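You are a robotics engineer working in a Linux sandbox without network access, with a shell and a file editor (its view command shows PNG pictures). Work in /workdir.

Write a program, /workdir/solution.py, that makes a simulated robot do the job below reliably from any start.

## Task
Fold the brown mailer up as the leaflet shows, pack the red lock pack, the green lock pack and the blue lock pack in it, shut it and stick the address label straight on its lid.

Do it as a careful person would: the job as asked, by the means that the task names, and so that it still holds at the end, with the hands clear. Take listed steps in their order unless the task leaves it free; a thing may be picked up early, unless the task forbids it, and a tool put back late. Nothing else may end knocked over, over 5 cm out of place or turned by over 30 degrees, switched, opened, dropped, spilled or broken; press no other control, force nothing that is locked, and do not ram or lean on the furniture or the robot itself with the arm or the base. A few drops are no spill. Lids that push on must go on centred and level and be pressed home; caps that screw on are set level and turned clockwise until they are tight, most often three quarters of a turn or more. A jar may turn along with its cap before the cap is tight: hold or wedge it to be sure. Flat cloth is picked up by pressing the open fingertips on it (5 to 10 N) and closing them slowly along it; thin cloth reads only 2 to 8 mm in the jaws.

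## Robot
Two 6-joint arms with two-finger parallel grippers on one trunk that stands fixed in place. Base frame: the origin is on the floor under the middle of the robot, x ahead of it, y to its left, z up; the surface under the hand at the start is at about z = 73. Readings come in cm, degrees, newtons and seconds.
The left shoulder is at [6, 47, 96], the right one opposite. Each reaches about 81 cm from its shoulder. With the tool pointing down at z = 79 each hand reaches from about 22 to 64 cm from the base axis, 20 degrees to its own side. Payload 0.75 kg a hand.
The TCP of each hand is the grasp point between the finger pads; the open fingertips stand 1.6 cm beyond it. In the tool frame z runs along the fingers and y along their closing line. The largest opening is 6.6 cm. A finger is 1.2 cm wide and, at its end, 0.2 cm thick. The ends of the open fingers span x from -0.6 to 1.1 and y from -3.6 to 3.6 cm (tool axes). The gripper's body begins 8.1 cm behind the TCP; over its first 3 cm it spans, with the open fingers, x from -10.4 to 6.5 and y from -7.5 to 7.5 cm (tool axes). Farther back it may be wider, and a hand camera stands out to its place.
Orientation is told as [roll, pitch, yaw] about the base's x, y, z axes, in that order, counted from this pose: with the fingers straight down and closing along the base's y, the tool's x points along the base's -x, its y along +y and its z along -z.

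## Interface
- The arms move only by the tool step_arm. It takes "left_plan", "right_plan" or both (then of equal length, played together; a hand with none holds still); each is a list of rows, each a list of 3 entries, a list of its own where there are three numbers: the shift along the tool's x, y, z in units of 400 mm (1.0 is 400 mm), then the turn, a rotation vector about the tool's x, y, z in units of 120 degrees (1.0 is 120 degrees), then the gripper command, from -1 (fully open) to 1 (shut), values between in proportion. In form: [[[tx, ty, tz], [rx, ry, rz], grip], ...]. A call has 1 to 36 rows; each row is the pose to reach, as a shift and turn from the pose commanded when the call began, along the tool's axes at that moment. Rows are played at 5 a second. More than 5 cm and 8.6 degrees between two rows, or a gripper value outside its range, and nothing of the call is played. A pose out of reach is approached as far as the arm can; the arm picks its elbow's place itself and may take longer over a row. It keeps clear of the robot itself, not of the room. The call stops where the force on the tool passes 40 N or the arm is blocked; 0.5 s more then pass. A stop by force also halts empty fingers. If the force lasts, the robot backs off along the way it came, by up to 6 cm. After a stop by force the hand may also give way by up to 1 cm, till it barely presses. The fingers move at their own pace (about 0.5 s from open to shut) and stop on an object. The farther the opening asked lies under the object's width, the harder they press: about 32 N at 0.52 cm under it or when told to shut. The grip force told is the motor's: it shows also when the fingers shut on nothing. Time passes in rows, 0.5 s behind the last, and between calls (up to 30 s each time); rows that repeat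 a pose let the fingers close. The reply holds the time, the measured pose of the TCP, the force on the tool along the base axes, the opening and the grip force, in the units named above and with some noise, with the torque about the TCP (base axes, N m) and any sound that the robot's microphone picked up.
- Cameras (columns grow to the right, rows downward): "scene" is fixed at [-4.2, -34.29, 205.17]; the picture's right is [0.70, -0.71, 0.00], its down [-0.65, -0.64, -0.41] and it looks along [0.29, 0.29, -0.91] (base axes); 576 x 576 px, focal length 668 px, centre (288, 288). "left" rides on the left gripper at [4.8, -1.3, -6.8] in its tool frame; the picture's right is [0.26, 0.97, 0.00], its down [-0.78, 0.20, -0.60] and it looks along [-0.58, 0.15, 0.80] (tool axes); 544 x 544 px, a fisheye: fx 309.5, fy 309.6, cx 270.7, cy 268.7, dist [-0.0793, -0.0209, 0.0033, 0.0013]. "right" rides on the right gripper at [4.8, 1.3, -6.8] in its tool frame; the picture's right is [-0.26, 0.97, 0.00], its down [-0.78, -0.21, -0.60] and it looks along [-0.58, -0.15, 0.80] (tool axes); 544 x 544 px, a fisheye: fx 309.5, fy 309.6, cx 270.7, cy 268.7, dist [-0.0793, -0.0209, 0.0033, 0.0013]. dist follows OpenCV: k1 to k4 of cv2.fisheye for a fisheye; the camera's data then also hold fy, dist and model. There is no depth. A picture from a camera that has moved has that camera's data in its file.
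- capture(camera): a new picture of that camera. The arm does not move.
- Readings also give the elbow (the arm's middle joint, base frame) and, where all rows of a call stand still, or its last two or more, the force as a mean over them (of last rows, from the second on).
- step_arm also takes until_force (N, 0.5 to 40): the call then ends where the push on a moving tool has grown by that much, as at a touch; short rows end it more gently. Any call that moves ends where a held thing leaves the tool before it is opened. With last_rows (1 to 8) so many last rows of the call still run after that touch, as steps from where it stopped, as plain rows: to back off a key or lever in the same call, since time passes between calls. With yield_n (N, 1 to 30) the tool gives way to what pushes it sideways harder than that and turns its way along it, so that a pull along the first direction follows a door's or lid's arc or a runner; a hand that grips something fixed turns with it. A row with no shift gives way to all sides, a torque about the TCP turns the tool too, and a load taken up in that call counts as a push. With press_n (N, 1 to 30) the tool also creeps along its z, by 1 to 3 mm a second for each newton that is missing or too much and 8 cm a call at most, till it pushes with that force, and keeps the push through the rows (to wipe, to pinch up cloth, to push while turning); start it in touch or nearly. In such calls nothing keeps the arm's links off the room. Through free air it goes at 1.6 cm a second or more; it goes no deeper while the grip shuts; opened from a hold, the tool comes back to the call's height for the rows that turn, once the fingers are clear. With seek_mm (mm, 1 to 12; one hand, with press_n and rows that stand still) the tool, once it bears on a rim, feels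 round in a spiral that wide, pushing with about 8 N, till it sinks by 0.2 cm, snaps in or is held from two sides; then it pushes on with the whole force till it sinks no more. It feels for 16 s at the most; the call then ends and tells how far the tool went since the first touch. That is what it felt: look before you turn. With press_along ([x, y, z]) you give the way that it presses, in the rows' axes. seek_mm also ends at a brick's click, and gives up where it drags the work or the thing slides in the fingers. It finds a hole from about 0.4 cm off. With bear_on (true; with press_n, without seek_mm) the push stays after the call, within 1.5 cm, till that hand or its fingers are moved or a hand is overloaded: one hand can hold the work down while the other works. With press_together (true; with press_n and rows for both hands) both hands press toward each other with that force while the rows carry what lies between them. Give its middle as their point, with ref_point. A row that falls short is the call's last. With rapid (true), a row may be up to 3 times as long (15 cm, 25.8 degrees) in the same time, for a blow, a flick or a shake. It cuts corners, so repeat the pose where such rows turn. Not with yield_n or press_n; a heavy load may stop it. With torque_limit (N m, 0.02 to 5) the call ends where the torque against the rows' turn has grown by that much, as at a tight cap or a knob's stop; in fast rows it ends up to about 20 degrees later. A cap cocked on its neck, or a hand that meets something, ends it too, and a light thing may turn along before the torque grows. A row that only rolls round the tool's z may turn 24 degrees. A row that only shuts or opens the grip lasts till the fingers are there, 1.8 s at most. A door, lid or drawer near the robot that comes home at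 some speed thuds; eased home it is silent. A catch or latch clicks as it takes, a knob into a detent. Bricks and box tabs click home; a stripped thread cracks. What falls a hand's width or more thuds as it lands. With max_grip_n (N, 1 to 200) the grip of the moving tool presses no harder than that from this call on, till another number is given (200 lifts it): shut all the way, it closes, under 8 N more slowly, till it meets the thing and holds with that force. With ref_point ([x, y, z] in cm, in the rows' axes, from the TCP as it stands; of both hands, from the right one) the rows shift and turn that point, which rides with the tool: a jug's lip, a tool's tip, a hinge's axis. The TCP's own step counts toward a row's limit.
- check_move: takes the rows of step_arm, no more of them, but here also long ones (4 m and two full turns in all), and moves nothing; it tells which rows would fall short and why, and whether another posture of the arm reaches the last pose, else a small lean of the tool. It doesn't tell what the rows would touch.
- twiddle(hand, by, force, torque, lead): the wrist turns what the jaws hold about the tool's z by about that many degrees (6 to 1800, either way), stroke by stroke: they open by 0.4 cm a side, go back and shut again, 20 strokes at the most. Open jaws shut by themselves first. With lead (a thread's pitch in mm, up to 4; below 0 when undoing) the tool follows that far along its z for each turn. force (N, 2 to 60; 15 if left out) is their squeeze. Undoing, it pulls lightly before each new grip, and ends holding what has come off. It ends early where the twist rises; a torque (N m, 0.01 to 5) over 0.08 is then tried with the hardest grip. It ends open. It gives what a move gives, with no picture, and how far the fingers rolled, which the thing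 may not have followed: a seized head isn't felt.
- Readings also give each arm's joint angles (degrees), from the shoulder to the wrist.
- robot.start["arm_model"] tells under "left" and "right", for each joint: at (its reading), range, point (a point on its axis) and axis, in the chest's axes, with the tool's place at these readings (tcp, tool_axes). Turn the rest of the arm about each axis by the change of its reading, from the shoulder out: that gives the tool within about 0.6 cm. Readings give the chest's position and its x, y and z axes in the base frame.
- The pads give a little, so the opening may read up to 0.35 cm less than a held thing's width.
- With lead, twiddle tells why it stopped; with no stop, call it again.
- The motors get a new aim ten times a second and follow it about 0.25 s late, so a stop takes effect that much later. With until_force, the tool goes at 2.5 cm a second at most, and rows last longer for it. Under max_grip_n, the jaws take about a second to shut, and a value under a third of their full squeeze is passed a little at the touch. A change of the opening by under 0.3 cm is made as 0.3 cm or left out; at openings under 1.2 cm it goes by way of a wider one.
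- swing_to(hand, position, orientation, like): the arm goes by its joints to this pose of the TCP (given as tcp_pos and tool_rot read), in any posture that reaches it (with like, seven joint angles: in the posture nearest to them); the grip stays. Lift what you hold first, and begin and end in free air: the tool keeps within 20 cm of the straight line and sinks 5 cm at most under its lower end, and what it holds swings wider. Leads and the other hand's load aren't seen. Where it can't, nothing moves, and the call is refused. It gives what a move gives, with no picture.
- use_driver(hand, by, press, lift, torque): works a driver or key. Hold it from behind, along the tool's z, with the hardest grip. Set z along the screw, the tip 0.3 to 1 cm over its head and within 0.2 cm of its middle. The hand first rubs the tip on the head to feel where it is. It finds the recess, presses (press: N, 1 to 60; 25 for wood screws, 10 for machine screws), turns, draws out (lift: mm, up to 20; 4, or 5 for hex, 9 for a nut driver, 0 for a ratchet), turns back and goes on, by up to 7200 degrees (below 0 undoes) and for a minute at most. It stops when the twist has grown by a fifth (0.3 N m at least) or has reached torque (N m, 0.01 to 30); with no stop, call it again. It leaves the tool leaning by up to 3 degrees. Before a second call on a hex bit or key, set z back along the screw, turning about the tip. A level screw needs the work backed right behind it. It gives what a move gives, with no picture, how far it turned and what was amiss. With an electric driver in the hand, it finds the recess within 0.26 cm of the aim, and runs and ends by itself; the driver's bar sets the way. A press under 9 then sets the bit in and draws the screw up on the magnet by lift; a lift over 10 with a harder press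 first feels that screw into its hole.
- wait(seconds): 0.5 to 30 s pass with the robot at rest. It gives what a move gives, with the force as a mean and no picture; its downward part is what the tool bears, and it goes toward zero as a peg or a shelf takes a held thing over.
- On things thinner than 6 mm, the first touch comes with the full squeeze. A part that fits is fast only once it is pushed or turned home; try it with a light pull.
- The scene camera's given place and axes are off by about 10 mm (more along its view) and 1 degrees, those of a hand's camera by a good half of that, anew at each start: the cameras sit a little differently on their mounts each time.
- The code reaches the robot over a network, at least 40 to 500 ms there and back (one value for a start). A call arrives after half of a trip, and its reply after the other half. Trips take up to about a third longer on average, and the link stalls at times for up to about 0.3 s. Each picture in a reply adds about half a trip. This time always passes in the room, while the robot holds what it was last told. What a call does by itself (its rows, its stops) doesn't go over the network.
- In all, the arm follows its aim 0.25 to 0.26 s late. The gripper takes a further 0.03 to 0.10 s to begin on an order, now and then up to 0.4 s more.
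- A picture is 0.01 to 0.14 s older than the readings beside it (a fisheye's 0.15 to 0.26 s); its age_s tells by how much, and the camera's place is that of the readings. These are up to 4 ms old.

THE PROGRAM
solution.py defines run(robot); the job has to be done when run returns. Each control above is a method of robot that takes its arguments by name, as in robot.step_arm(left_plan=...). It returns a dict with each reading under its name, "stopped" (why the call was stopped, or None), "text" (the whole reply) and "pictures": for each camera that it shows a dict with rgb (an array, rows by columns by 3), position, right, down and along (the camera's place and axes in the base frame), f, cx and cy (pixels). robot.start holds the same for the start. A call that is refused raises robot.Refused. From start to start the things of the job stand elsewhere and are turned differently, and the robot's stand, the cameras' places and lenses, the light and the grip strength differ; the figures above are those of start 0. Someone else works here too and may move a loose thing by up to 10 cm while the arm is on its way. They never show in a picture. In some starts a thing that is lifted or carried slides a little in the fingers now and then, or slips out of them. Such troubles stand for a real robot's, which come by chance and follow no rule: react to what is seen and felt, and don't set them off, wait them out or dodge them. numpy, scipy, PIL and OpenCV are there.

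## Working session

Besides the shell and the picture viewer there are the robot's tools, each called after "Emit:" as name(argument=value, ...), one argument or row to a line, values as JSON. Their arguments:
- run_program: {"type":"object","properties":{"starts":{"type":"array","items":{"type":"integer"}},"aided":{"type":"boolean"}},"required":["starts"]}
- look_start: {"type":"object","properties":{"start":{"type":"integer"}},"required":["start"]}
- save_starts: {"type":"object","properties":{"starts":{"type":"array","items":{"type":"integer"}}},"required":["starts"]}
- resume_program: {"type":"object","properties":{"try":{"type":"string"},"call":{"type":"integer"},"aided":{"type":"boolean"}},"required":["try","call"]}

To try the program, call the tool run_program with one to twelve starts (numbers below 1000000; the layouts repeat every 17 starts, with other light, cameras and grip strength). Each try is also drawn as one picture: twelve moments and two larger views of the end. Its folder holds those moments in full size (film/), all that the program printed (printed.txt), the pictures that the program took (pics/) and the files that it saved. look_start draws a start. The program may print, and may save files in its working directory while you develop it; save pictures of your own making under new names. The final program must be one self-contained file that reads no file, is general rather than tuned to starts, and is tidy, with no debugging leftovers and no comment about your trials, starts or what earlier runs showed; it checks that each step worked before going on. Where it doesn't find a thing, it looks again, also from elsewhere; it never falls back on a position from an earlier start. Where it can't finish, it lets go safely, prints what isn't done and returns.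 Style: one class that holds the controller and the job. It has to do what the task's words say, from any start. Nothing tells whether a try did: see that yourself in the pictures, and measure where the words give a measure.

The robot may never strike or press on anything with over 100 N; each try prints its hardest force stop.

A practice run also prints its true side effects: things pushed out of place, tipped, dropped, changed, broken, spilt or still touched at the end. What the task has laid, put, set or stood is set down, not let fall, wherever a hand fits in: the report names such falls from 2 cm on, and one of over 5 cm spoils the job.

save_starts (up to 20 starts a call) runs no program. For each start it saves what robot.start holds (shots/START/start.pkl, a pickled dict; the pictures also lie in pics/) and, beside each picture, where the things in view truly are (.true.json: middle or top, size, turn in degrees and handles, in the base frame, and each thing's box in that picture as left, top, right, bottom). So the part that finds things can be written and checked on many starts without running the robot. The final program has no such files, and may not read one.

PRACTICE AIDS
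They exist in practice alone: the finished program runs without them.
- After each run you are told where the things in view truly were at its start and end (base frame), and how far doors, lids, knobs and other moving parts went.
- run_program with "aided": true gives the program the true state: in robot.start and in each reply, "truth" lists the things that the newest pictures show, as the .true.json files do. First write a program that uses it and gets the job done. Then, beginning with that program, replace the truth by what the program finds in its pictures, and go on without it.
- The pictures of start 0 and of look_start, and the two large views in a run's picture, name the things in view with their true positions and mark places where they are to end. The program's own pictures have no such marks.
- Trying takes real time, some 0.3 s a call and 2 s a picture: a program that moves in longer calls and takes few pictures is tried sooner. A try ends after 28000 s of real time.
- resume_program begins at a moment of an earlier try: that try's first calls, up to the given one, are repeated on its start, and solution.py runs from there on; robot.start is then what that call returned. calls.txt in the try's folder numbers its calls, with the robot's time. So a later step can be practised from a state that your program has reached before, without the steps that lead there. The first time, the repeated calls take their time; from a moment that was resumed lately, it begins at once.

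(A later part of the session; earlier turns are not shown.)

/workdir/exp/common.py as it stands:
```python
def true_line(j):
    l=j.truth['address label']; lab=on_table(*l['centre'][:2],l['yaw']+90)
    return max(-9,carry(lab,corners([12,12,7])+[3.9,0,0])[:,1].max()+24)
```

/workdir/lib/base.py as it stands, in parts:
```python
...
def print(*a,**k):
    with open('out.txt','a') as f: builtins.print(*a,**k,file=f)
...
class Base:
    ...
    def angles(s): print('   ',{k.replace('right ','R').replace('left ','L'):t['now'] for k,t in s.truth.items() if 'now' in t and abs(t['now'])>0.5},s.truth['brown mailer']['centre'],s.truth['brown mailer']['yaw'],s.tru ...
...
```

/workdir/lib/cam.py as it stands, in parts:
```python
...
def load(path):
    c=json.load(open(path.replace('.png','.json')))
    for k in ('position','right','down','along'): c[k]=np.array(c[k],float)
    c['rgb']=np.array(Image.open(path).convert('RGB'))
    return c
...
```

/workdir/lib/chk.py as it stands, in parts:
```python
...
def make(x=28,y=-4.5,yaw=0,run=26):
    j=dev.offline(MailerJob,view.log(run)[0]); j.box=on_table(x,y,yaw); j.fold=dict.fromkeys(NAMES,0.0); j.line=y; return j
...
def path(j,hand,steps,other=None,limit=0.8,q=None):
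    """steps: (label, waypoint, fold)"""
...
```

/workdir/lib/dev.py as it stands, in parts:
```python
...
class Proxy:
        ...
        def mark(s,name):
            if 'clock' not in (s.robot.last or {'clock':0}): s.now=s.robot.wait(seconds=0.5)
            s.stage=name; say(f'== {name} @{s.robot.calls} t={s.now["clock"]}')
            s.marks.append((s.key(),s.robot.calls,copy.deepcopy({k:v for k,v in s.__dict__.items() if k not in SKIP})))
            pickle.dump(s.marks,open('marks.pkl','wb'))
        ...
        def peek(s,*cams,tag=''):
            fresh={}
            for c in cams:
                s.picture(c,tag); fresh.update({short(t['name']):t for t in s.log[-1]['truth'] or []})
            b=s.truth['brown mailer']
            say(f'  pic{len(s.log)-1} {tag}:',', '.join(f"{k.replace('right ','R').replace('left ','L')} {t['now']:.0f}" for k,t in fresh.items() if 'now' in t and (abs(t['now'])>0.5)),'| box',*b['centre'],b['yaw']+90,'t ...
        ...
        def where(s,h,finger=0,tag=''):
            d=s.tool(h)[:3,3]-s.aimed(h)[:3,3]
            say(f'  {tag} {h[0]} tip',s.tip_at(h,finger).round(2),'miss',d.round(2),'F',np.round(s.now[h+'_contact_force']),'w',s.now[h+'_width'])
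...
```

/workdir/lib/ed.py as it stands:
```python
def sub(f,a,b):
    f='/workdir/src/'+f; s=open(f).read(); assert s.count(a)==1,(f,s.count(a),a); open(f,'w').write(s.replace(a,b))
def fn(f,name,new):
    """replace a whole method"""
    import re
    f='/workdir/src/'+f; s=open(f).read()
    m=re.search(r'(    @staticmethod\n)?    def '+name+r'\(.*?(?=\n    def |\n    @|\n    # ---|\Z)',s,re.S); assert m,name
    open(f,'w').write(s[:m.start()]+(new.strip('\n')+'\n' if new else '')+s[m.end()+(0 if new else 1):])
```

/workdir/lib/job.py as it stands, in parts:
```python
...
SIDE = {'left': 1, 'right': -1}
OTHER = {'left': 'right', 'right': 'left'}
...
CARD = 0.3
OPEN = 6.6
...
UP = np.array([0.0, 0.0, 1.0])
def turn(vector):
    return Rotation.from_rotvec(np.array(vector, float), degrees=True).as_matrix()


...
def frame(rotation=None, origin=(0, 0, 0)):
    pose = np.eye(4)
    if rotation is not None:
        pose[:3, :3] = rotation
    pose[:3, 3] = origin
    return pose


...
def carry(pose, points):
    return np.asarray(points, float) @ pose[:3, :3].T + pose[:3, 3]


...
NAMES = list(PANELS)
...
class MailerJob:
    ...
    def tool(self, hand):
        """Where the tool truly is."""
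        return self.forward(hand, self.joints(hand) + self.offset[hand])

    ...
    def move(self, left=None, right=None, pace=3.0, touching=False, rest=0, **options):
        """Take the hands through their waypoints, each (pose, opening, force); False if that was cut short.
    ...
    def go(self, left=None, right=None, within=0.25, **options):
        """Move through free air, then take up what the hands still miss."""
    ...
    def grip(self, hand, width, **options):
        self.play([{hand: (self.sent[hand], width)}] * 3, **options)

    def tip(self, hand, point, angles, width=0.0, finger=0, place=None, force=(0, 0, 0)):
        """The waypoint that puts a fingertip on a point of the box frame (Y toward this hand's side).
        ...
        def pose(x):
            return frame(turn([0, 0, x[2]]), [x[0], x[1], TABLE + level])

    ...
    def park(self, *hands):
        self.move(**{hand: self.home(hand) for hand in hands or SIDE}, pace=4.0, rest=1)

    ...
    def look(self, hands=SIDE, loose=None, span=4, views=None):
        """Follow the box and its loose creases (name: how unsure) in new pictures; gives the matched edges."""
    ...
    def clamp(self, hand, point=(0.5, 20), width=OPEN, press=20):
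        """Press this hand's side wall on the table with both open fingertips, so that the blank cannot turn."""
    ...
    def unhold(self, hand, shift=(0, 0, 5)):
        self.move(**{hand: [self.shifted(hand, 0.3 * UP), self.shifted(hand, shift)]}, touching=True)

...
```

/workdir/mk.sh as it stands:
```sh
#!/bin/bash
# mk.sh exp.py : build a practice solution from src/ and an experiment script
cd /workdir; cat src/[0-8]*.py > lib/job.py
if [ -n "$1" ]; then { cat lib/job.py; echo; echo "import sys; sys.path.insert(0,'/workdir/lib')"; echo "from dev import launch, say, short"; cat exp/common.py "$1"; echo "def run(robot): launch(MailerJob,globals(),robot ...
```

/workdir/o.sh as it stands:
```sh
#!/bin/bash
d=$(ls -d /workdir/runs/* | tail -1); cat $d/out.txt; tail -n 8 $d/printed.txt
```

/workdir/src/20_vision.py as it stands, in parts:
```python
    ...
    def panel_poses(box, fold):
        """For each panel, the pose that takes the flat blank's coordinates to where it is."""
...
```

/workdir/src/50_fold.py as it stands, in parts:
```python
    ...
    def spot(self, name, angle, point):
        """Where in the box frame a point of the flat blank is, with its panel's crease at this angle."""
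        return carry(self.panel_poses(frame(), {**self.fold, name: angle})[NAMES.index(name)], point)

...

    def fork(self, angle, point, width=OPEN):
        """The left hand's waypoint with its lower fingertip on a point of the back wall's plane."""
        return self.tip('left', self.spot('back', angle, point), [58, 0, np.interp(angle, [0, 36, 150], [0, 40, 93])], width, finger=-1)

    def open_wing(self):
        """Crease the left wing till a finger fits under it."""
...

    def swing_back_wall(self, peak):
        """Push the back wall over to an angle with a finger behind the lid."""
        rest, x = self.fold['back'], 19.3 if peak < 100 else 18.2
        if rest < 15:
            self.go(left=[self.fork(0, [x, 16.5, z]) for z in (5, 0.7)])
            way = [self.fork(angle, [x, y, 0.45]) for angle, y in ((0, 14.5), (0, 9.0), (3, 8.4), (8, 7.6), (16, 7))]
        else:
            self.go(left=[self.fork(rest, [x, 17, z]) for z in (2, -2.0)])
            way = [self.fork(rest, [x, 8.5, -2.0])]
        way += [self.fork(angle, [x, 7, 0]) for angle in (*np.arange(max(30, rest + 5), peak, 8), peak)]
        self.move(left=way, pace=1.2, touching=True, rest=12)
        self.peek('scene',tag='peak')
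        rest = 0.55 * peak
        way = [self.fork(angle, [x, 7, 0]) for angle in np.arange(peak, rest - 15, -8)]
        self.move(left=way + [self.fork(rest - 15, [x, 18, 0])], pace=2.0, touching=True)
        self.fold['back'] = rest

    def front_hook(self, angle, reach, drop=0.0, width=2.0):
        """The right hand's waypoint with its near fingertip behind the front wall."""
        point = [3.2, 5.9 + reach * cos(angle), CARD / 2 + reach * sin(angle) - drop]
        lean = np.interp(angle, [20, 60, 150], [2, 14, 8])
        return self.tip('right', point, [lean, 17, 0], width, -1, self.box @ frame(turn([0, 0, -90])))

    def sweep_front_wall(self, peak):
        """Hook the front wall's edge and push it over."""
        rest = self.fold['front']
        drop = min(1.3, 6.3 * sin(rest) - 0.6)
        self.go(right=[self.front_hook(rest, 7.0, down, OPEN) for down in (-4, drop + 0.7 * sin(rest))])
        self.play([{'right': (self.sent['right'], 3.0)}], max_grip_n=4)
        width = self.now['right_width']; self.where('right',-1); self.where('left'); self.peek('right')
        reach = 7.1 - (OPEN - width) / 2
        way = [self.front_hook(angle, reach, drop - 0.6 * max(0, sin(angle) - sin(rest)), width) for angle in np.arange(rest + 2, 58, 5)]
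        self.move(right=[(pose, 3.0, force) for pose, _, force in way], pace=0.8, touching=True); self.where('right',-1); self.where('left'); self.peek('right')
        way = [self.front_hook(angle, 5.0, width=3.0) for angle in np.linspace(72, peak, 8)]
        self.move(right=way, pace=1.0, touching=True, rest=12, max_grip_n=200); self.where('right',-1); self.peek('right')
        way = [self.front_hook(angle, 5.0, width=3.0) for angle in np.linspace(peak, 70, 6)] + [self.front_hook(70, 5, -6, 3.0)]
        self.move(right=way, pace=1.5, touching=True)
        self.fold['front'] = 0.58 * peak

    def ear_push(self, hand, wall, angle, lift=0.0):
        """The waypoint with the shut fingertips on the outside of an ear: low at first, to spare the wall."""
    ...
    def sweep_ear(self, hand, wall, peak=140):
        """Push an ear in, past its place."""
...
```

View /workdir/tmp/a.png

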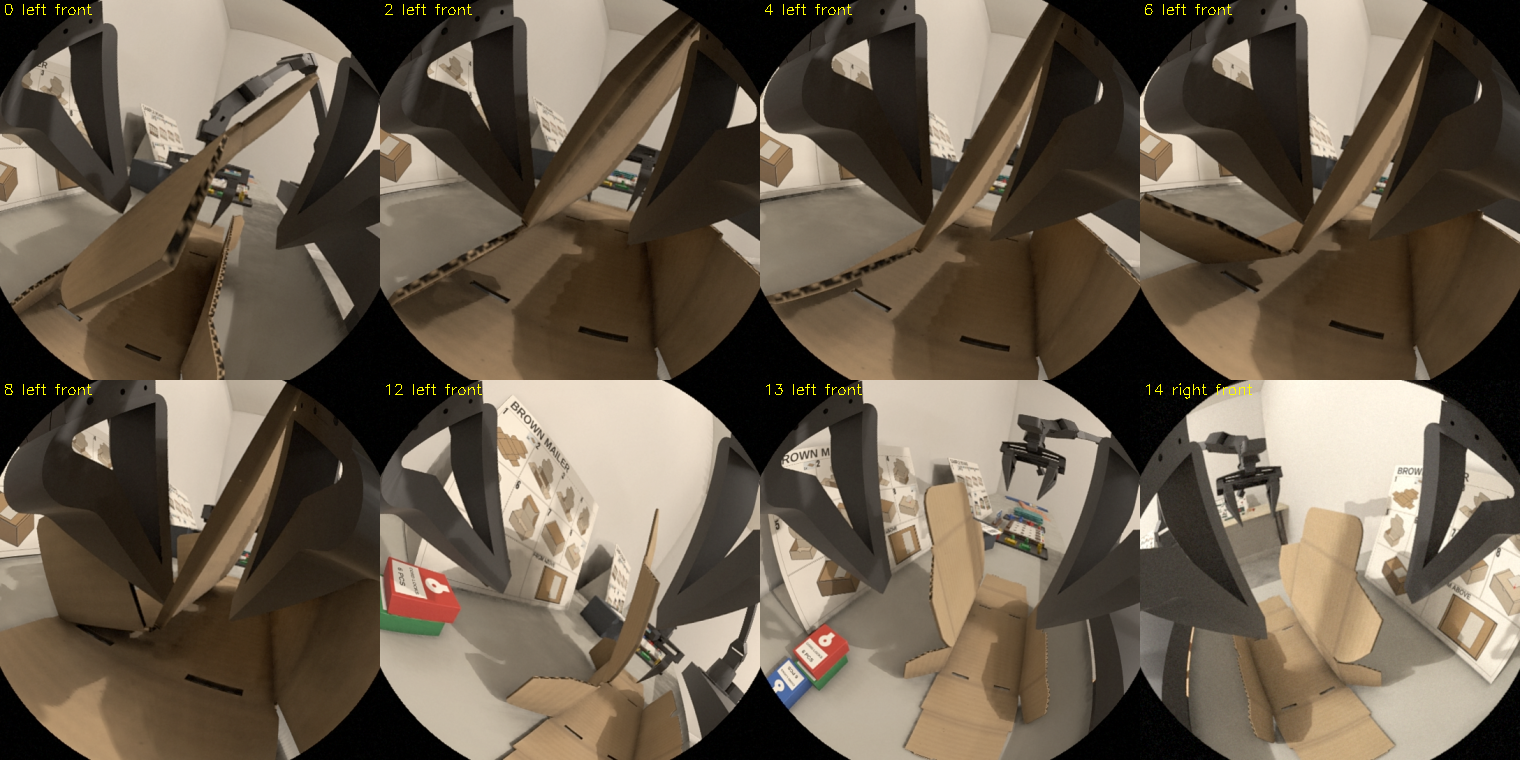

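```bash
cd /workdir
cat lib/ed.py; python3 - <<'E'
import sys; sys.path.insert(0,'lib')
from ed import *
f='src/50_fold.py'
fn(f,'swing_back_wall','''    def swing_back_wall(self, peak):
        """Push the back wall up to an angle with a finger behind the lid."""
        rest = self.fold['back']
        if rest < 15:
            x = 19.3
            self.go(left=[self.fork(0, [x, 16.5, z]) for z in (5, 0.7)])
            way = [self.fork(angle, [x, y, 0.45]) for angle, y in ((0, 14.5), (0, 9.0), (3, 8.4), (8, 7.6), (16, 7))]
        else:
            x = 18.2
            self.go(left=[self.fork(rest, [x, 17, z]) for z in (2, -2.0)])
            way = [self.fork(rest, [x, 8.5, -2.0])]
        way += [self.fork(angle, [x, 7, 0]) for angle in (*np.arange(max(30, rest + 5), peak, 8), peak)]
        self.move(left=way, pace=1.2, touching=True)

    def leave_lid(self, start, rest):
        """Let the back wall swing back to its rest and draw the fingers out sideways."""
        way = [self.fork(angle, [18.5, 7, 0]) for angle in np.arange(start, rest - 15, -8)]
        self.move(left=way + [self.fork(rest - 15, [18.5, 18, 0])], pace=2.0, touching=True)
        self.fold['back'] = rest

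    def bear_down(self, hand, pose, width, direction):
        """Push a wall over till the tool is at this pose, and give the crease time to set."""
        force = 8
        for _ in range(5):
            self.move(**{hand: (pose, width, force * direction)}, pace=1.0, touching=True)
            miss = self.tool(hand)[2, 3] - pose[2, 3]; say('   bear',force,miss,self.now[hand+'_contact_force'])
            if miss < 0.12:
                break
            force = min(force + 8 * miss, 26)
        self.peek(hand)
        self.now = self.robot.wait(seconds=10)
        self.peek(hand); self.where(hand)

    def lid_pinch(self, wall, lid, width):
        """The left hand's waypoint with its far pad flat on the back of the lid."""
        place = self.box @ frame(turn([0, 90 - wall - lid, 0]), self.spot('back', wall, [12.2, 0, CARD / 2]))
        return self.tip('left', [CARD / 2, 7, 6], [54, 0, 90], width, -1, place)

    def set_back_wall(self, peak=147):
        """Overbend the back wall by pressing the upright lid down on it, which leaves the lid leaning back."""
        self.swing_back_wall(88)
        self.move(left=[self.lid_pinch(92, 0, width) for width in (5, 0.3)], pace=1.0, touching=True)
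        self.grip('left', 0); self.where('left'); self.peek('left')
        walls = np.linspace(98, peak, 8)
        way = [self.lid_pinch(wall, 98 - wall, 0.3)[0] for wall in walls]
        self.move(left=[(pose, 0.0, np.zeros(3)) for pose in way[:-1]], pace=1.0, touching=True)
        self.bear_down('left', way[-1], 0.0, -UP)
        self.move(left=[(pose, 0.0, np.zeros(3)) for pose in way[:-4:-1]], pace=1.5, touching=True)
        self.fold['lid'] = -23
        self.move(left=[self.lid_pinch(118, -26, 2.5), self.lid_pinch(100, -30, 5)], pace=1.5, touching=True)
        self.fold['back'] = 0.6 * peak
        self.move(left=[self.fork(self.fold['back'], [18.5, y, -2]) for y in (7, 18)], pace=2.0, touching=True)
''')
fn(f,'fork','''    def fork(self, angle, point, width=OPEN):
        """The left hand's waypoint with its lower fingertip on a point of the lid, the back wall being at this angle."""
        spin = np.interp(angle + self.fold['lid'], [0, 36, 150], [0, 40, 93])
        return self.tip('left', self.spot('lid', point, back=angle), [58, 0, spin], width, finger=-1)
''')
fn(f,'spot','''    def spot(self, name, point, **angles):
        """Where in the box frame a point of a panel of the flat blank is, with some creases at other angles."""
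        return carry(self.panel_poses(frame(), {**self.fold, **angles})[NAMES.index(name)], point)
''')
sub(f,"self.spot('back', wall, [12.2, 0, CARD / 2])","self.spot('back', [12.2, 0, CARD / 2], back=wall)")
E
cat > exp/e26.py <<'E'
def script(j):
    if j.stage=='front':
        j.fold['left front ear']=j.fold['right front ear']=-20
        j.clamp('right'); j.set_back_wall(); j.peek('left')
        j.fold['left back ear']=j.fold['right back ear']=-15
        j.unhold('right'); j.park(); j.look(loose={'back':8,'left wing':8,'lid':8,'front':5,'left back ear':15,'right back ear':15,'left front ear':8,'right front ear':8}); j.peek('scene'); j.mark('back')
E
./mk.sh exp/e26.py
```

```text
def sub(f,a,b):
    f='/workdir/src/'+f; s=open(f).read(); assert s.count(a)==1,(f,s.count(a),a); open(f,'w').write(s.replace(a,b))
def fn(f,name,new):
    """replace a whole method"""
    import re
    f='/workdir/src/'+f; s=open(f).read()
    m=re.search(r'(    @staticmethod\n)?    def '+name+r'\(.*?(?=\n    def |\n    @|\n    # ---|\Z)',s,re.S); assert m,name
    open(f,'w').write(s[:m.start()]+(new.strip('\n')+'\n' if new else '')+s[m.end()+(0 if new else 1):])Traceback (most recent call last):
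  File "<stdin>", line 4, in <module>
  File "/workdir/lib/ed.py", line 6, in fn
    f='/workdir/src/'+f; s=open(f).read()
                           ~~~~^^^
FileNotFoundError: [Errno 2] No such file or directory: '/workdir/src/src/50_fold.py'
```

Emit:
resume_program(
  try="052_start4",
  call=159,
  aided=true,
)

```text
start 4: the program ran to its end; ended at 390 s after 4 calls; force stops 0; side effects: order box right inner is still touched; picture: runs/054_start4/film.png
truly, at the start (base frame, cm): brown mailer middle [28.7, -3.6, 73.1], turned -103.0 degrees; red lock pack middle [26.3, 26.7, 74.0], turned -96.0 degrees; brown mailer inside top [29.1, -3.6, 73.3], turned -103.0 degrees; green lock pack middle [37.5, 25.1, 74.0], turned 89.0 degrees; blue lock pack middle [45.9, 14.7, 74.0], turned -88.0 degrees; address label middle [49.5, -35.0, 80.5], turned -111.0 degrees; brown mailer left inner wall middle [33.1, 15.4, 73.1], turned to 0.0 degrees (shut 90.0, open 0.0); brown mailer left wall top middle [32.3, 12.0, 73.1], turned to 0.0 degrees (shut 90.0, open 0.0); brown mailer left back ear middle [40.0, 5.7, 73.1], turned to 0.0 degrees (shut 90.0, open 0.0); brown mailer left outer wall middle [31.5, 8.6, 73.1], turned to -0.0 degrees (shut 90.0, open 0.0); brown mailer right back ear middle [34.7, -16.9, 73.1], turned to 0.0 degrees (shut 90.0, open 0.0); brown mailer left lid wing middle [48.6, 2.6, 73.1], turned to 0.0 degrees (shut 90.0, open 0.0); brown mailer right outer wall middle [25.8, -15.7, 73.1], turned to -0.0 degrees (shut 90.0, open 0.0); brown mailer right wall top middle [25.0, -19.1, 73.1], turned to 0.0 degrees (shut 90.0, open 0.0); brown mailer back wall middle [37.5, -5.6, 73.1], turned to -0.0 degrees (shut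 90.0, open 0.0); brown mailer right inner wall middle [24.3, -22.5, 73.1], turned to 0.0 degrees (shut 90.0, open 0.0)
truly, at the end (base frame, cm): brown mailer middle [38.2, 1.1, 73.2], turned -91.0 degrees; red lock pack middle [55.7, 18.9, 76.0], turned 180.0 degrees; brown mailer inside top [38.6, 1.1, 73.3], turned -91.0 degrees; green lock pack middle [55.7, 19.8, 74.0], turned -179.0 degrees; blue lock pack middle [56.9, 27.0, 74.0], turned 0.0 degrees; address label middle [49.5, -35.0, 80.5], turned -111.0 degrees; brown mailer right inner wall middle [38.0, -18.3, 73.1], turned to 0.1 degrees (shut 90.0, open 0.0); brown mailer right wall top middle [38.0, -14.9, 73.1], turned to -0.0 degrees (shut 90.0, open 0.0); brown mailer right outer wall middle [38.1, -11.4, 73.1], turned to -0.0 degrees (shut 90.0, open 0.0); brown mailer right front ear middle [31.3, -10.3, 76.2], turned to -19.8 degrees (shut 90.0, open 0.0); brown mailer right back ear middle [46.4, -10.6, 75.0], turned to 0.2 degrees (shut 90.0, open 0.0); brown mailer right lid wing middle [53.7, -9.6, 80.4], turned to 0.1 degrees (shut 90.0, open 0.0); brown mailer left lid wing middle [53.5, 11.4, 81.0], turned to 18.2 degrees (shut 90.0, open 0.0); brown mailer front wall middle [32.3, 1.2, 76.3], turned to 89.3 degrees (shut 90.0, open 0.0); brown mailer left front ear middle [31.5, 12.7, 76.2], turned to -19.8 degrees (shut 90.0, open 0.0); brown mailer left inner wall middle [38.4, 20.5, 73.2], turned to -0.0 degrees (shut 90.0, open 0.0)
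truly, parts that move: brown mailer left inner wall turns from 90 (shut) to 0 (open) degrees: 0 at the start, 0 to 0 on the way, -0 at the end; brown mailer left wall top turns from 90 (shut) to 0 (open) degrees: 0 at the start, -0.2 to 0 on the way, -0.2 at the end; brown mailer left back ear turns from 90 (shut) to 0 (open) degrees: 0 at the start, 0 to 0.1 on the way, 0.1 at the end; brown mailer left outer wall turns from 90 (shut) to 0 (open) degrees: -0 at the start, -0 to -0 on the way, -0 at the end; brown mailer right back ear turns from 90 (shut) to 0 (open) degrees: 0 at the start, 0 to 0.3 on the way, 0.2 at the end; brown mailer left lid wing turns from 90 (shut) to 0 (open) degrees: 0 at the start, 0 to 18.2 on the way, 18.2 at the end; brown mailer right outer wall turns from 90 (shut) to 0 (open) degrees: -0 at the start, -0 to -0 on the way, -0 at the end; brown mailer right wall top turns from 90 (shut) to 0 (open) degrees: 0 at the start, -0.1 to 0 on the way, -0 at the end
```

```bash
cd /workdir; ./o.sh | cut -c1-190; python3 lib/view.py - "range(len(L))" 4 380
```

```text
resumed 0.02 052_start4 front
   clamp right [0.29 0.31] 0.1 [np.float64(0.3), np.float64(0.35)] [-6.3, -4.8, 20.4] [0.08, -0.17, -0.1]
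Traceback (most recent call last):
  File "/workdir/lib/dev.py", line 93, in launch
    try: script(j)
         ~~~~~~^^^
  File "solution.py", line 1097, in script
    j.clamp('right'); j.set_back_wall(); j.peek('left')
                      ^^^^^^^^^^^^^^^
AttributeError: 'Dev' object has no attribute 'set_back_wall'. Did you mean: 'swing_back_wall'?

end @163 t=390.1Traceback (most recent call last):
  File "/workdir/lib/view.py", line 26, in <module>
    sheet([up(L[i],0.75) for i in idx],cols,size,names=[f"{i} {L[i]['cam']} {L[i]['tag']}" for i in idx])
    ~~~~~^^^^^^^^^^^^^^^^^^^^^^^^^^^^^^^^^^^^^^^^^^^^^^^^^^^^^^^^^^^^^^^^^^^^^^^^^^^^^^^^^^^^^^^^^^^^^^^^
  File "/workdir/lib/view.py", line 14, in sheet
    H=max(x.shape[0] for x in t); t=[np.pad(x,((0,H-x.shape[0]),(0,0),(0,0))) for x in t]
ValueError: max() iterable argument is empty
```

View /workdir/tmp/a.png

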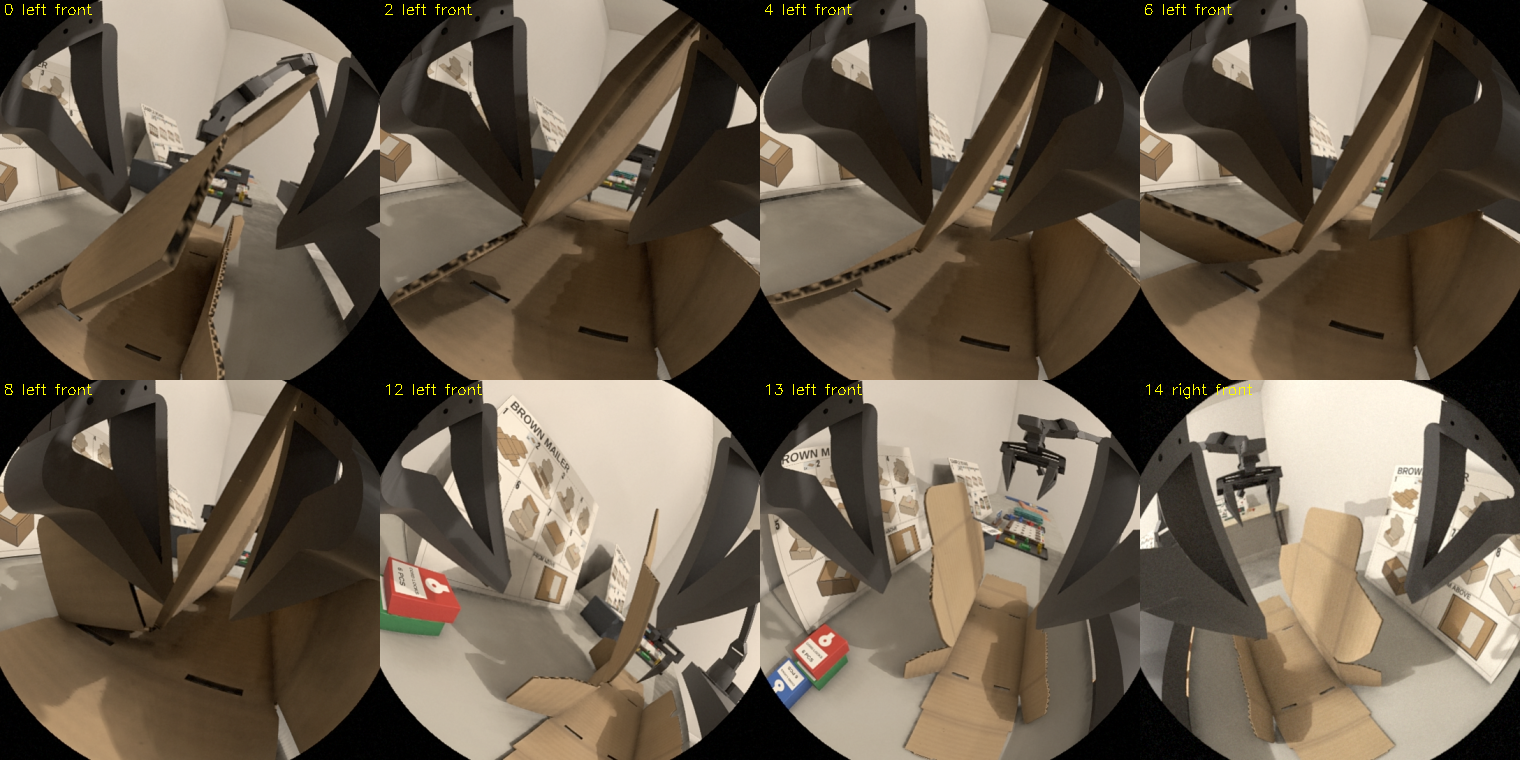

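```bash
cd /workdir; python3 - <<'E'
import sys; sys.path.insert(0,'lib')
from ed import *
f='50_fold.py'
fn(f,'swing_back_wall','''    def swing_back_wall(self, peak):
        """Push the back wall up to an angle with a finger behind the lid."""
        rest = self.fold['back']
        if rest < 15:
            x = 19.3
            self.go(left=[self.fork(0, [x, 16.5, z]) for z in (5, 0.7)])
            way = [self.fork(angle, [x, y, 0.45]) for angle, y in ((0, 14.5), (0, 9.0), (3, 8.4), (8, 7.6), (16, 7))]
        else:
            x = 18.2
            self.go(left=[self.fork(rest, [x, 17, z]) for z in (2, -2.0)])
            way = [self.fork(rest, [x, 8.5, -2.0])]
        way += [self.fork(angle, [x, 7, 0]) for angle in (*np.arange(max(30, rest + 5), peak, 8), peak)]
        self.move(left=way, pace=1.2, touching=True)

    def leave_lid(self, start, rest):
        """Let the back wall swing back to its rest and draw the fingers out sideways."""
        way = [self.fork(angle, [18.5, 7, 0]) for angle in np.arange(start, rest - 15, -8)]
        self.move(left=way + [self.fork(rest - 15, [18.5, 18, 0])], pace=2.0, touching=True)
        self.fold['back'] = rest

    def bear_down(self, hand, pose, width, direction):
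        """Push a wall over till the tool is at this pose, and give the crease time to set."""
        force = 8
        for _ in range(5):
            self.move(**{hand: (pose, width, force * direction)}, pace=1.0, touching=True)
            miss = self.tool(hand)[2, 3] - pose[2, 3]; say('   bear',force,miss,self.now[hand+'_contact_force'])
            if miss < 0.12:
                break
            force = min(force + 8 * miss, 26)
        self.peek(hand)
        self.now = self.robot.wait(seconds=10)
        self.peek(hand); self.where(hand)

    def lid_pinch(self, wall, lid, width):
        """The left hand's waypoint with its far pad flat on the back of the lid."""
        place = self.box @ frame(turn([0, 90 - wall - lid, 0]), self.spot('back', [12.2, 0, CARD / 2], back=wall))
        return self.tip('left', [CARD / 2 + 0.1, 7, 6], [54, 0, 90], width, -1, place)

    def set_back_wall(self, peak=147):
        """Overbend the back wall by pressing the upright lid down on it, which leaves the lid leaning back."""
        self.swing_back_wall(88)
        self.move(left=[self.lid_pinch(92, 0, width) for width in (5, 0.3)], pace=1.0, touching=True)
        self.grip('left', 0); self.where('left'); self.peek('left')
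        way = [self.lid_pinch(wall, 98 - wall, 0.3)[0] for wall in np.linspace(98, peak, 8)]
        self.move(left=[(pose, 0.0, np.zeros(3)) for pose in way[:-1]], pace=1.0, touching=True)
        self.bear_down('left', way[-1], 0.0, -UP)
        self.move(left=[(pose, 0.0, np.zeros(3)) for pose in way[:-4:-1]], pace=1.5, touching=True)
        self.move(left=[self.lid_pinch(118, -26, 2.5), self.lid_pinch(100, -30, 5)], pace=1.5, touching=True)
        self.fold.update(back=0.6 * peak, lid=-23)
        self.move(left=[self.fork(self.fold['back'], [18.5, y, -2]) for y in (7, 18)], pace=2.0, touching=True)
''')
fn(f,'fork','''    def fork(self, angle, point, width=OPEN):
        """The left hand's waypoint with its lower fingertip on a point of the lid, the back wall being at this angle."""
        spin = np.interp(angle + self.fold['lid'], [0, 36, 150], [0, 40, 93])
        return self.tip('left', self.spot('lid', point, back=angle), [58, 0, spin], width, finger=-1)
''')
fn(f,'spot','''    def spot(self, name, point, **angles):
        """Where in the box frame a point of a panel of the flat blank is, with some creases at other angles."""
        return carry(self.panel_poses(frame(), {**self.fold, **angles})[NAMES.index(name)], point)
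''')
E
./mk.sh exp/e26.py; cat > tmp/p9.py <<'E'
import sys; sys.path.insert(0,'/workdir/lib')
from chk import *
j=make(38,1)
j.fold.update({'front':88,'back':37,'lid':0,'left wing':0,'left front ear':-20})
path(j,'left',[(f'{a}',j.lid_pinch(a,l,w),{'back':a,'lid':l,'left back ear':-25*(a>140)}) for a,l,w in ((92,0,5),(92,0,.3),(120,-22,.3),(147,-49,.3),(118,-26,2.5),(100,-30,5))],limit=0.6)
j.fold.update(back=88,lid=-23); j.fold['left wing']=12
path(j,'left',[(f'{y}',j.fork(88,[18.5,y,-2]),{}) for y in (7,12,18)],limit=0.6)
E
python3 tmp/p9.py | cut -c1-200
```

```text
      92 reach 0.0 q [  32   29  106   81   43 -123] table 12.1 plat 15.2 xmax 49  {'f+:lid': -0.0, 'f+:Lwing': 0.1, 's+:Lwing': 0.3}
      92 reach 0.0 q [  30   31  101   78   45 -119] table 12.1 plat 17.5 xmax 51  {'f+:lid': -0.0, 'f+:Lwing': 0.1, 's+:Lwing': 0.3, 'f-:lid': -0.0, 'f-:Lwing': 0.1, 's-:Lwing': 0.3}
     120 reach 0.0 q [  34   27  112   91   39 -136] table 10.9 plat 13.1 xmax 47  {'f+:lid': -0.0, 'f+:Lwing': 0.1, 's+:Lwing': 0.3, 'f-:lid': -0.0, 'f-:Lwing': 0.1, 's-:Lwing': 0.3}
     147 reach 0.0 q [  36   28  116   99   38 -145] table 8.9 plat 10.9 xmax 45  {'f+:lid': -0.0, 'f+:Lwing': 0.1, 's+:Lwing': 0.3, 'f-:lid': -0.0, 'f-:Lwing': 0.1, 's-:Lwing': 0.3}
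     118 reach 0.0 q [  33   28  109   85   42 -126] table 11.4 plat 13.7 xmax 47  {'f+:lid': -0.0, 'f+:Lwing': 0.1, 's+:Lwing': 0.3}
     100 reach 0.0 q [ 28  37  91  69  60 -94] table 11.6 plat 18.9 xmax 53  {'f+:lid': -0.0, 'f+:Lwing': 0.1, 's+:Lwing': 0.3}
       7 reach 0.0 q [ 29  36  93  78  49 -80] table 11.6 plat 20.8 xmax 55  {}
      12 reach 0.0 q [ 23  33  99  78  53 -85] table 11.6 plat 20.8 xmax 55  {}
      18 reach 0.0 q [ 15  31 104  75  58 -90] table 11.6 plat 20.8 xmax 55  {}
```

Emit:
resume_program(
  try="052_start4",
  call=159,
  aided=true,
)

```text
start 4: the program ran to its end; ended at 442 s after 28 calls; force stops 0; side effects: none; picture: runs/055_start4/film.png
truly, at the start (base frame, cm): brown mailer middle [28.7, -3.6, 73.1], turned -103.0 degrees; red lock pack middle [26.3, 26.7, 74.0], turned -96.0 degrees; brown mailer inside top [29.1, -3.6, 73.3], turned -103.0 degrees; green lock pack middle [37.5, 25.1, 74.0], turned 89.0 degrees; blue lock pack middle [45.9, 14.7, 74.0], turned -88.0 degrees; address label middle [49.5, -35.0, 80.5], turned -111.0 degrees; brown mailer left inner wall middle [33.1, 15.4, 73.1], turned to 0.0 degrees (shut 90.0, open 0.0); brown mailer left wall top middle [32.3, 12.0, 73.1], turned to 0.0 degrees (shut 90.0, open 0.0); brown mailer left back ear middle [40.0, 5.7, 73.1], turned to 0.0 degrees (shut 90.0, open 0.0); brown mailer left outer wall middle [31.5, 8.6, 73.1], turned to -0.0 degrees (shut 90.0, open 0.0); brown mailer right back ear middle [34.7, -16.9, 73.1], turned to 0.0 degrees (shut 90.0, open 0.0); brown mailer left lid wing middle [48.6, 2.6, 73.1], turned to 0.0 degrees (shut 90.0, open 0.0); brown mailer right outer wall middle [25.8, -15.7, 73.1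], turned to -0.0 degrees (shut 90.0, open 0.0); brown mailer right wall top middle [25.0, -19.1, 73.1], turned to 0.0 degrees (shut 90.0, open 0.0); brown mailer back wall middle [37.5, -5.6, 73.1], turned to -0.0 degrees (shut 90.0, open 0.0); brown mailer right inner wall middle [24.3, -22.5, 73.1], turned to 0.0 degrees (shut 90.0, open 0.0)
truly, at the end (base frame, cm): brown mailer middle [38.2, 1.2, 73.2], turned -90.0 degrees; red lock pack middle [55.7, 18.9, 76.0], turned 180.0 degrees; brown mailer inside top [38.6, 1.2, 73.3], turned -90.0 degrees; green lock pack middle [55.7, 19.8, 74.0], turned -179.0 degrees; blue lock pack middle [56.9, 27.0, 74.0], turned 0.0 degrees; address label middle [49.5, -35.0, 80.5], turned -111.0 degrees; brown mailer left lid wing middle [46.3, 11.6, 84.8], turned to 8.0 degrees (shut 90.0, open 0.0); brown mailer right lid wing middle [46.4, -9.4, 84.6], turned to 0.1 degrees (shut 90.0, open 0.0); brown mailer left back ear middle [45.9, 12.1, 76.2], turned to -42.7 degrees (shut 90.0, open 0.0); brown mailer right back ear middle [45.7, -9.8, 76.3], turned to -42.7 degrees (shut 90.0, open 0.0); brown mailer tuck flap middle [50.3, 1.1, 92.2], turned to 0.2 degrees (shut 90.0, open 0.0); brown mailer left front ear middle [31.5, 12.7, 76.2], turned to -19.8 degrees (shut 90.0, open 0.0); brown mailer left inner wall middle [38.4, 20.6, 73.2], turned to 0.0 degrees (shut 90.0, open 0.0); brown mailer left wall top middle [38.4, 17.2, 73.2], turned to -0.0 degrees (shut 90.0, open 0.0); brown mailer right inner wall middle [38.1, -18.2, 73.1], turned to 0.5 degrees (shut 90.0, open 0.0); brown mailer lid middle [46.5, 1.1, 84.6], turned to -29.7 degrees (shut 90.0, open 0.0)
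truly, parts that move: brown mailer left inner wall turns from 90 (shut) to 0 (open) degrees: 0 at the start, 0 to 0 on the way, 0 at the end; brown mailer left wall top turns from 90 (shut) to 0 (open) degrees: 0 at the start, -0.2 to 0 on the way, -0 at the end; brown mailer left back ear turns from 90 (shut) to 0 (open) degrees: 0 at the start, -76.8 to 0.1 on the way, -42.7 at the end; brown mailer left outer wall turns from 90 (shut) to 0 (open) degrees: -0 at the start, -0 to 0.3 on the way, 0.2 at the end; brown mailer right back ear turns from 90 (shut) to 0 (open) degrees: 0 at the start, -76.8 to 0.3 on the way, -42.7 at the end; brown mailer left lid wing turns from 90 (shut) to 0 (open) degrees: 0 at the start, 0 to 18.3 on the way, 8 at the end; brown mailer right outer wall turns from 90 (shut) to 0 (open) degrees: -0 at the start, -0.2 to 0.8 on the way, -0 at the end; brown mailer right wall top turns from 90 (shut) to 0 (open) degrees: 0 at the start, -0.5 to 0.1 on the way, -0.5 at the end
```

```bash
cd /workdir; ./o.sh | cut -c1-190; python3 lib/view.py - "range(len(L))" 4 300
```

```text
resumed 0.02 052_start4 front
   clamp right [0.28 0.31] 0.2 [np.float64(0.28), np.float64(0.36)] [-8.2, -5.8, 21.2] [0.06, -0.72, -0.28]
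   l tip [ 5.98  7.27 12.5 ] miss [0.51 0.27 0.06] F [-3.  2.  4.] w 0.2
  pic0 : Lwing 3, lid 6, Rfront ear -20, back 85 | box 37.8 1.2 73.2 0.0 tilt 0
   bear 8 0.9502694224261035 [-3.8, 8.1, 21.7]
   bear 15.602155379408828 0.622721464985716 [-4.9, 7.2, 27.2]
   bear 20.583927099294556 0.29545310005136116 [-4.6, 7.7, 31.6]
   bear 22.947551899705445 0.12394239503825588 [-8.7, 7.4, 32.3]
   bear 23.939091060011492 -0.05985490509492308 [-7.6, 6.6, 31.9]
  pic1 : Lwing 1, lid -50, Lback ear -29, Rback ear -29, Lfront ear -20, Rfront ear -20 | box 38.1 1.2 73.1 0.0 tilt 0
  pic2 : Lback ear -77, Lfront ear -20, lid -62, front 89, Rback ear -77 | box 38.1 1.2 73.1 0.0 tilt 0
   l tip [-1.19  7.09  8.11] miss [-0.95  0.06 -1.37] F [-2. -3. 18.] w 0.2
  pic3 : Lwing 8, Rfront ear -20, Rback ear -43, Lback ear -43 | box 38.2 1.2 73.2 0.0 tilt 0
  look5 [38.4  1.5] -0.5 err [ 0.2  0.3 -0.5] good 694/808 back 92/None Lwing 8/8 lid -29/-30 front 89/None Lback ear -43/-43 Rback ear -44/-43 Lfront ear -21/-20 Rfront ear -20/None
  pic6 : Lwing 8, Lback ear -43, Rback ear -43, Lfront ear -20, lid -30 | box 38.2 1.2 73.2 0.0 tilt 0
== back @187 t=441.8
end @187 t=441.8
```

View /workdir/tmp/a.png

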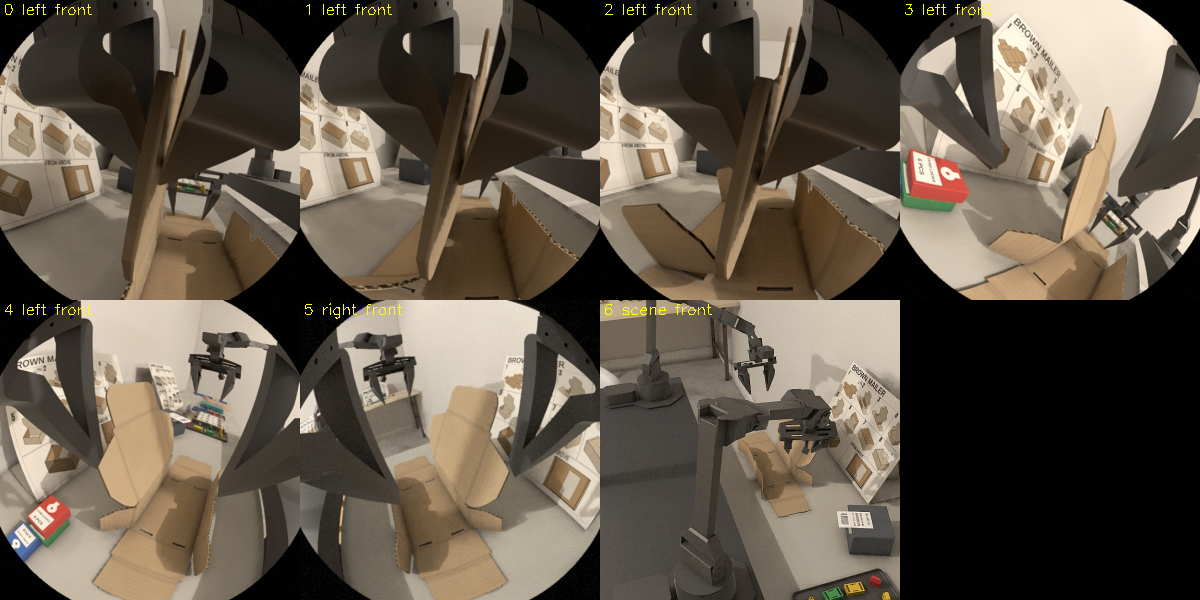

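```bash
cd /workdir
python3 - <<'E'
import sys; sys.path.insert(0,'lib')
from ed import *
f='50_fold.py'
fn(f,'ear_push','''    def ear_push(self, hand, wall, angle, lift=0.0):
        """The waypoint with the shut fingertips on the outside of an ear: low at first, to spare the wall."""
        name, back = f'{hand} {wall} ear', wall == 'back'
        ahead = np.interp(angle, [-45, 0, 15, 70, 130], [-4, 12, 14, -18, -26] if back else [-6, -16, -18, -8, -8])
        lean, height, reach = (np.interp(angle, [15, 80, 130], values)
                               for values in ([42, 48, 50], [7.4, 8.6, 8.2], [13.5, 13.1, 12.9]))
        upright = np.interp(angle, [-10, 15, 80], [self.fold[wall], 97, 94])
        point = self.spot(name, [height if back else -height, SIDE[hand] * reach, -0.3], **{wall: upright, name: max(angle, -40)})
        point[0] += np.sign(point[0]) * max(0, -40 - angle) / 14
        return self.tip(hand, point * [1, SIDE[hand], 1] + lift * np.array([0, 1, 1]), [lean, ahead, 0])
''')
fn(f,'sweep_ear','''    def sweep_ear(self, hand, wall, peak=145):
        """Push an ear in, past its place."""
        name = f'{hand} {wall} ear'
        start = self.fold[name] - 25
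        self.move(**{hand: [self.ear_push(hand, wall, start, lift) for lift in (5, 0)]})
        self.move(**{hand: [self.ear_push(hand, wall, angle) for angle in np.linspace(start + 16, peak, 13)]},
                  pace=1.2, touching=True, rest=8); self.peek(OTHER[hand],hand)
        self.move(**{hand: [self.ear_push(hand, wall, angle, lift) for angle, lift in ((100, 0), (70, 0.5), (60, 6))]},
                  touching=True)
        self.fold[name] = 0.56 * peak
''')
E
./mk.sh; cat > tmp/p9.py <<'E'
import sys; sys.path.insert(0,'/workdir/lib')
from chk import *
j=make(37.8,1)
j.fold.update({'front':89,'back':93,'lid':-30,'left wing':8,'left front ear':-20,'right front ear':-20,'left back ear':-43,'right back ear':-43,'left inner':22,'right inner':22})
for h in ('left','right'):
  o=OTHER[h]; hold=j.tip(o,[-1.2,14,0.3],[10,0,-90],4.8); path(j,o,[('clamp',hold,{})])
  for w in ('front','back'):
    n=f'{h} {w} ear'; r=j.fold[n]; print(n)
    path(j,h,[(f'{a}',j.ear_push(h,w,a,l),{n:max(a,r)}) for a,l in ((r-25,5),(r-25,0),(-20,0),(15,0),(50,0),(90,0),(120,0),(145,0))],hold,limit=0.3)
    j.fold[n]=80
E
python3 tmp/p9.py | cut -c1-200
```

```text
   clamp reach 0.0 q [ 44  36 101  12  36 125] table 6.6 plat 11.0 xmax 44  {'f+:Router': -0.1, 'f-:Router': -0.1}
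left front ear
     -45 reach 0.0 q [ 35  15 143 108  30 -65] table 8.3 plat 2.7 xmax 39 hands 25.3 {}
     -45 reach 0.0 q [ 44  29 135 127  31 -77] table 3.3 plat 2.7 xmax 39 hands 19.5 {'f-:Lfront ear': 0.2}
     -20 reach 0.0 q [ 43  29 136 139  31 -89] table 3.1 plat 3.3 xmax 40 hands 20.3 {'f+:Lfront ear': -0.3, 'f-:Lfront ear': -0.5}
      15 reach 0.0 q [ 43  30 135 151  32 -99] table 2.7 plat 5.0 xmax 41 hands 20.7 {'f+:Lfront ear': -0.3, 'f-:Lfront ear': -0.3}
      50 reach 0.0 q [ 37  32 128 126  32 -79] table 2.8 plat 8.4 xmax 45 hands 19.4 {'f+:Lfront ear': -0.1, 'f-:Lfront ear': -0.2}
      90 reach 0.0 q [ 37  35 121 115  34 -68] table 2.8 plat 10.2 xmax 47 hands 17.0 {'f+:Lfront ear': 0.2, 'f-:Lfront ear': 0.1}
     120 reach 0.0 q [ 40  37 119 119  34 -69] table 2.4 plat 9.7 xmax 46 hands 14.9 {'f+:Lfront ear': 0.0, 'f-:Lfront ear': -0.0}
     145 reach 0.0 q [ 42  37 119 123  34 -70] table 2.3 plat 8.7 xmax 45 hands 13.6 {'f+:Lfront ear': -0.0, 'f-:front': 0.1, 'f-:Lfront ear': -0.2, 'd405:Lwing': 0.2}
left back ear
     -68 reach 0.0 q [ 19  36  98  61  44 -25] table 8.6 plat 23.7 xmax 60 hands 25.3 {}
     -68 reach 0.0 q [ 25  45  92  66  39 -26] table 3.6 plat 23.7 xmax 60 hands 19.5 {'f-:Lback ear': 0.2, 'rail:Lwing': -0.3}
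     -20 reach 0.0 q [ 24  45  93  61  47 -23] table 3.5 plat 22.0 xmax 59 hands 20.4 {'f+:Lback ear': -0.4, 'f-:Lback ear': -0.5, 'rail:Lwing': 0.0}
      15 reach 0.0 q [ 24  47  91  57  56 -21] table 2.7 plat 20.7 xmax 58 hands 20.7 {'f+:Lback ear': -0.2, 'f-:Lback ear': -0.2, 'rail:Lwing': 0.1}
      50 reach 0.0 q [ 30  37 114  95  34 -54] table 3.1 plat 14.9 xmax 51 hands 19.5 {'f+:Lback ear': -0.1, 'f-:Lback ear': -0.2}
      90 reach 0.0 q [ 39  36 122 143  32 -91] table 2.2 plat 9.4 xmax 47 hands 16.9 {'f+:Lback ear': 0.2, 'f-:Lfront ear': 0.2, 'f-:Lback ear': 0.0, 'rail:Linner': 0.2}
     120 reach 0.0 q [ 43  38 120 156  33 -99] table 1.5 plat 8.3 xmax 46 hands 14.8 {'f+:Lfront ear': -0.3, 'f+:Lback ear': 0.2, 'f-:Lfront ear': -0.4, 'f-:Lback ear': 0.1, 'rail:Linner': 0.3}
     145 reach 0.0 q [  44   40  116  159   32 -100] table 1.4 plat 8.8 xmax 47 hands 13.4 {'f+:Lfront ear': -0.6, 'f+:Lback ear': 0.0, 'f-:Lfront ear': 0.0, 'f-:Lback ear': 0.0, 's-:Lfront ear': 0.1,
   clamp reach 0.0 q [ 42  35 105  13  34 122] table 6.6 plat 11.0 xmax 44  {'f+:Louter': -0.1, 'f-:Louter': -0.1, 'rail:Lwing': 0.7}
right front ear
     -45 reach 0.0 q [ 39  16 140 110  29 -63] table 8.3 plat 2.7 xmax 39 hands 25.3 {}
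     -45 reach 0.0 q [ 47  30 132 128  29 -75] table 3.3 plat 2.7 xmax 39 hands 19.5 {'f+:Rfront ear': 0.2}
     -20 reach 0.0 q [ 46  30 134 141  29 -87] table 3.1 plat 3.3 xmax 40 hands 20.3 {'f+:Rfront ear': -0.5, 'f-:Rfront ear': -0.4}
      15 reach 0.0 q [ 46  31 132 153  30 -98] table 2.7 plat 5.0 xmax 41 hands 20.7 {'f+:Rfront ear': -0.3, 'f-:Rfront ear': -0.3}
      50 reach 0.0 q [ 40  33 125 127  30 -77] table 2.8 plat 8.4 xmax 45 hands 19.4 {'f+:Rfront ear': -0.1, 'f-:Rfront ear': -0.1}
      90 reach 0.0 q [ 39  36 118 116  33 -66] table 2.8 plat 10.2 xmax 47 hands 17.0 {'f+:Rfront ear': 0.1, 'f-:Rfront ear': 0.2}
     120 reach 0.0 q [ 42  38 116 119  32 -67] table 2.4 plat 9.7 xmax 46 hands 14.9 {'f+:Rfront ear': -0.0, 'f-:Rfront ear': 0.1}
     145 reach 0.0 q [ 45  38 116 123  32 -68] table 2.3 plat 8.7 xmax 45 hands 13.6 {'f+:front': 0.0, 'f+:Rfront ear': -0.2, 'f-:Rfront ear': -0.0}
right back ear
     -68 reach 0.0 q [ 22  37  96  61  43 -22] table 8.6 plat 23.7 xmax 60 hands 25.3 {}
     -68 reach 0.0 q [ 27  47  89  66  38 -23] table 3.6 plat 23.7 xmax 60 hands 19.5 {'f+:Rback ear': 0.1, 'rail:Rwing': -0.6}
     -20 reach 0.0 q [ 26  46  90  61  47 -21] table 3.5 plat 22.0 xmax 59 hands 20.4 {'f+:Rback ear': -0.5, 'f-:Rback ear': -0.4, 'rail:Rwing': 0.1}
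      15 reach 0.0 q [ 26  48  88  57  56 -18] table 2.7 plat 20.7 xmax 58 hands 20.7 {'f+:Rback ear': -0.2, 'f-:Rback ear': -0.2, 'rail:Rwing': 0.1}
      50 reach 0.0 q [ 33  38 111  95  33 -51] table 3.1 plat 14.9 xmax 51 hands 19.5 {'f+:Rback ear': -0.2, 'f-:Rback ear': -0.1}
      90 reach 0.0 q [ 42  37 119 145  30 -90] table 2.2 plat 9.4 xmax 47 hands 16.9 {'f+:Rfront ear': 0.2, 'f+:Rback ear': -0.0, 'f-:Rback ear': 0.1, 'rail:Rinner': 0.1}
     120 reach 0.0 q [ 46  39 117 159  31 -99] table 1.5 plat 8.3 xmax 46 hands 14.8 {'f+:Rfront ear': -0.5, 'f+:Rback ear': 0.1, 'f-:Rfront ear': -0.4, 'f-:Rback ear': 0.2}
     145 reach 0.0 q [  46   41  113  161   30 -100] table 1.4 plat 8.8 xmax 47 hands 13.4 {'f+:Rfront ear': 0.0, 'f+:Rback ear': -0.0, 's+:Rfront ear': 0.1, 'f-:Rfront ear': -0.6, 'f-:Rback ear': 0.0
```

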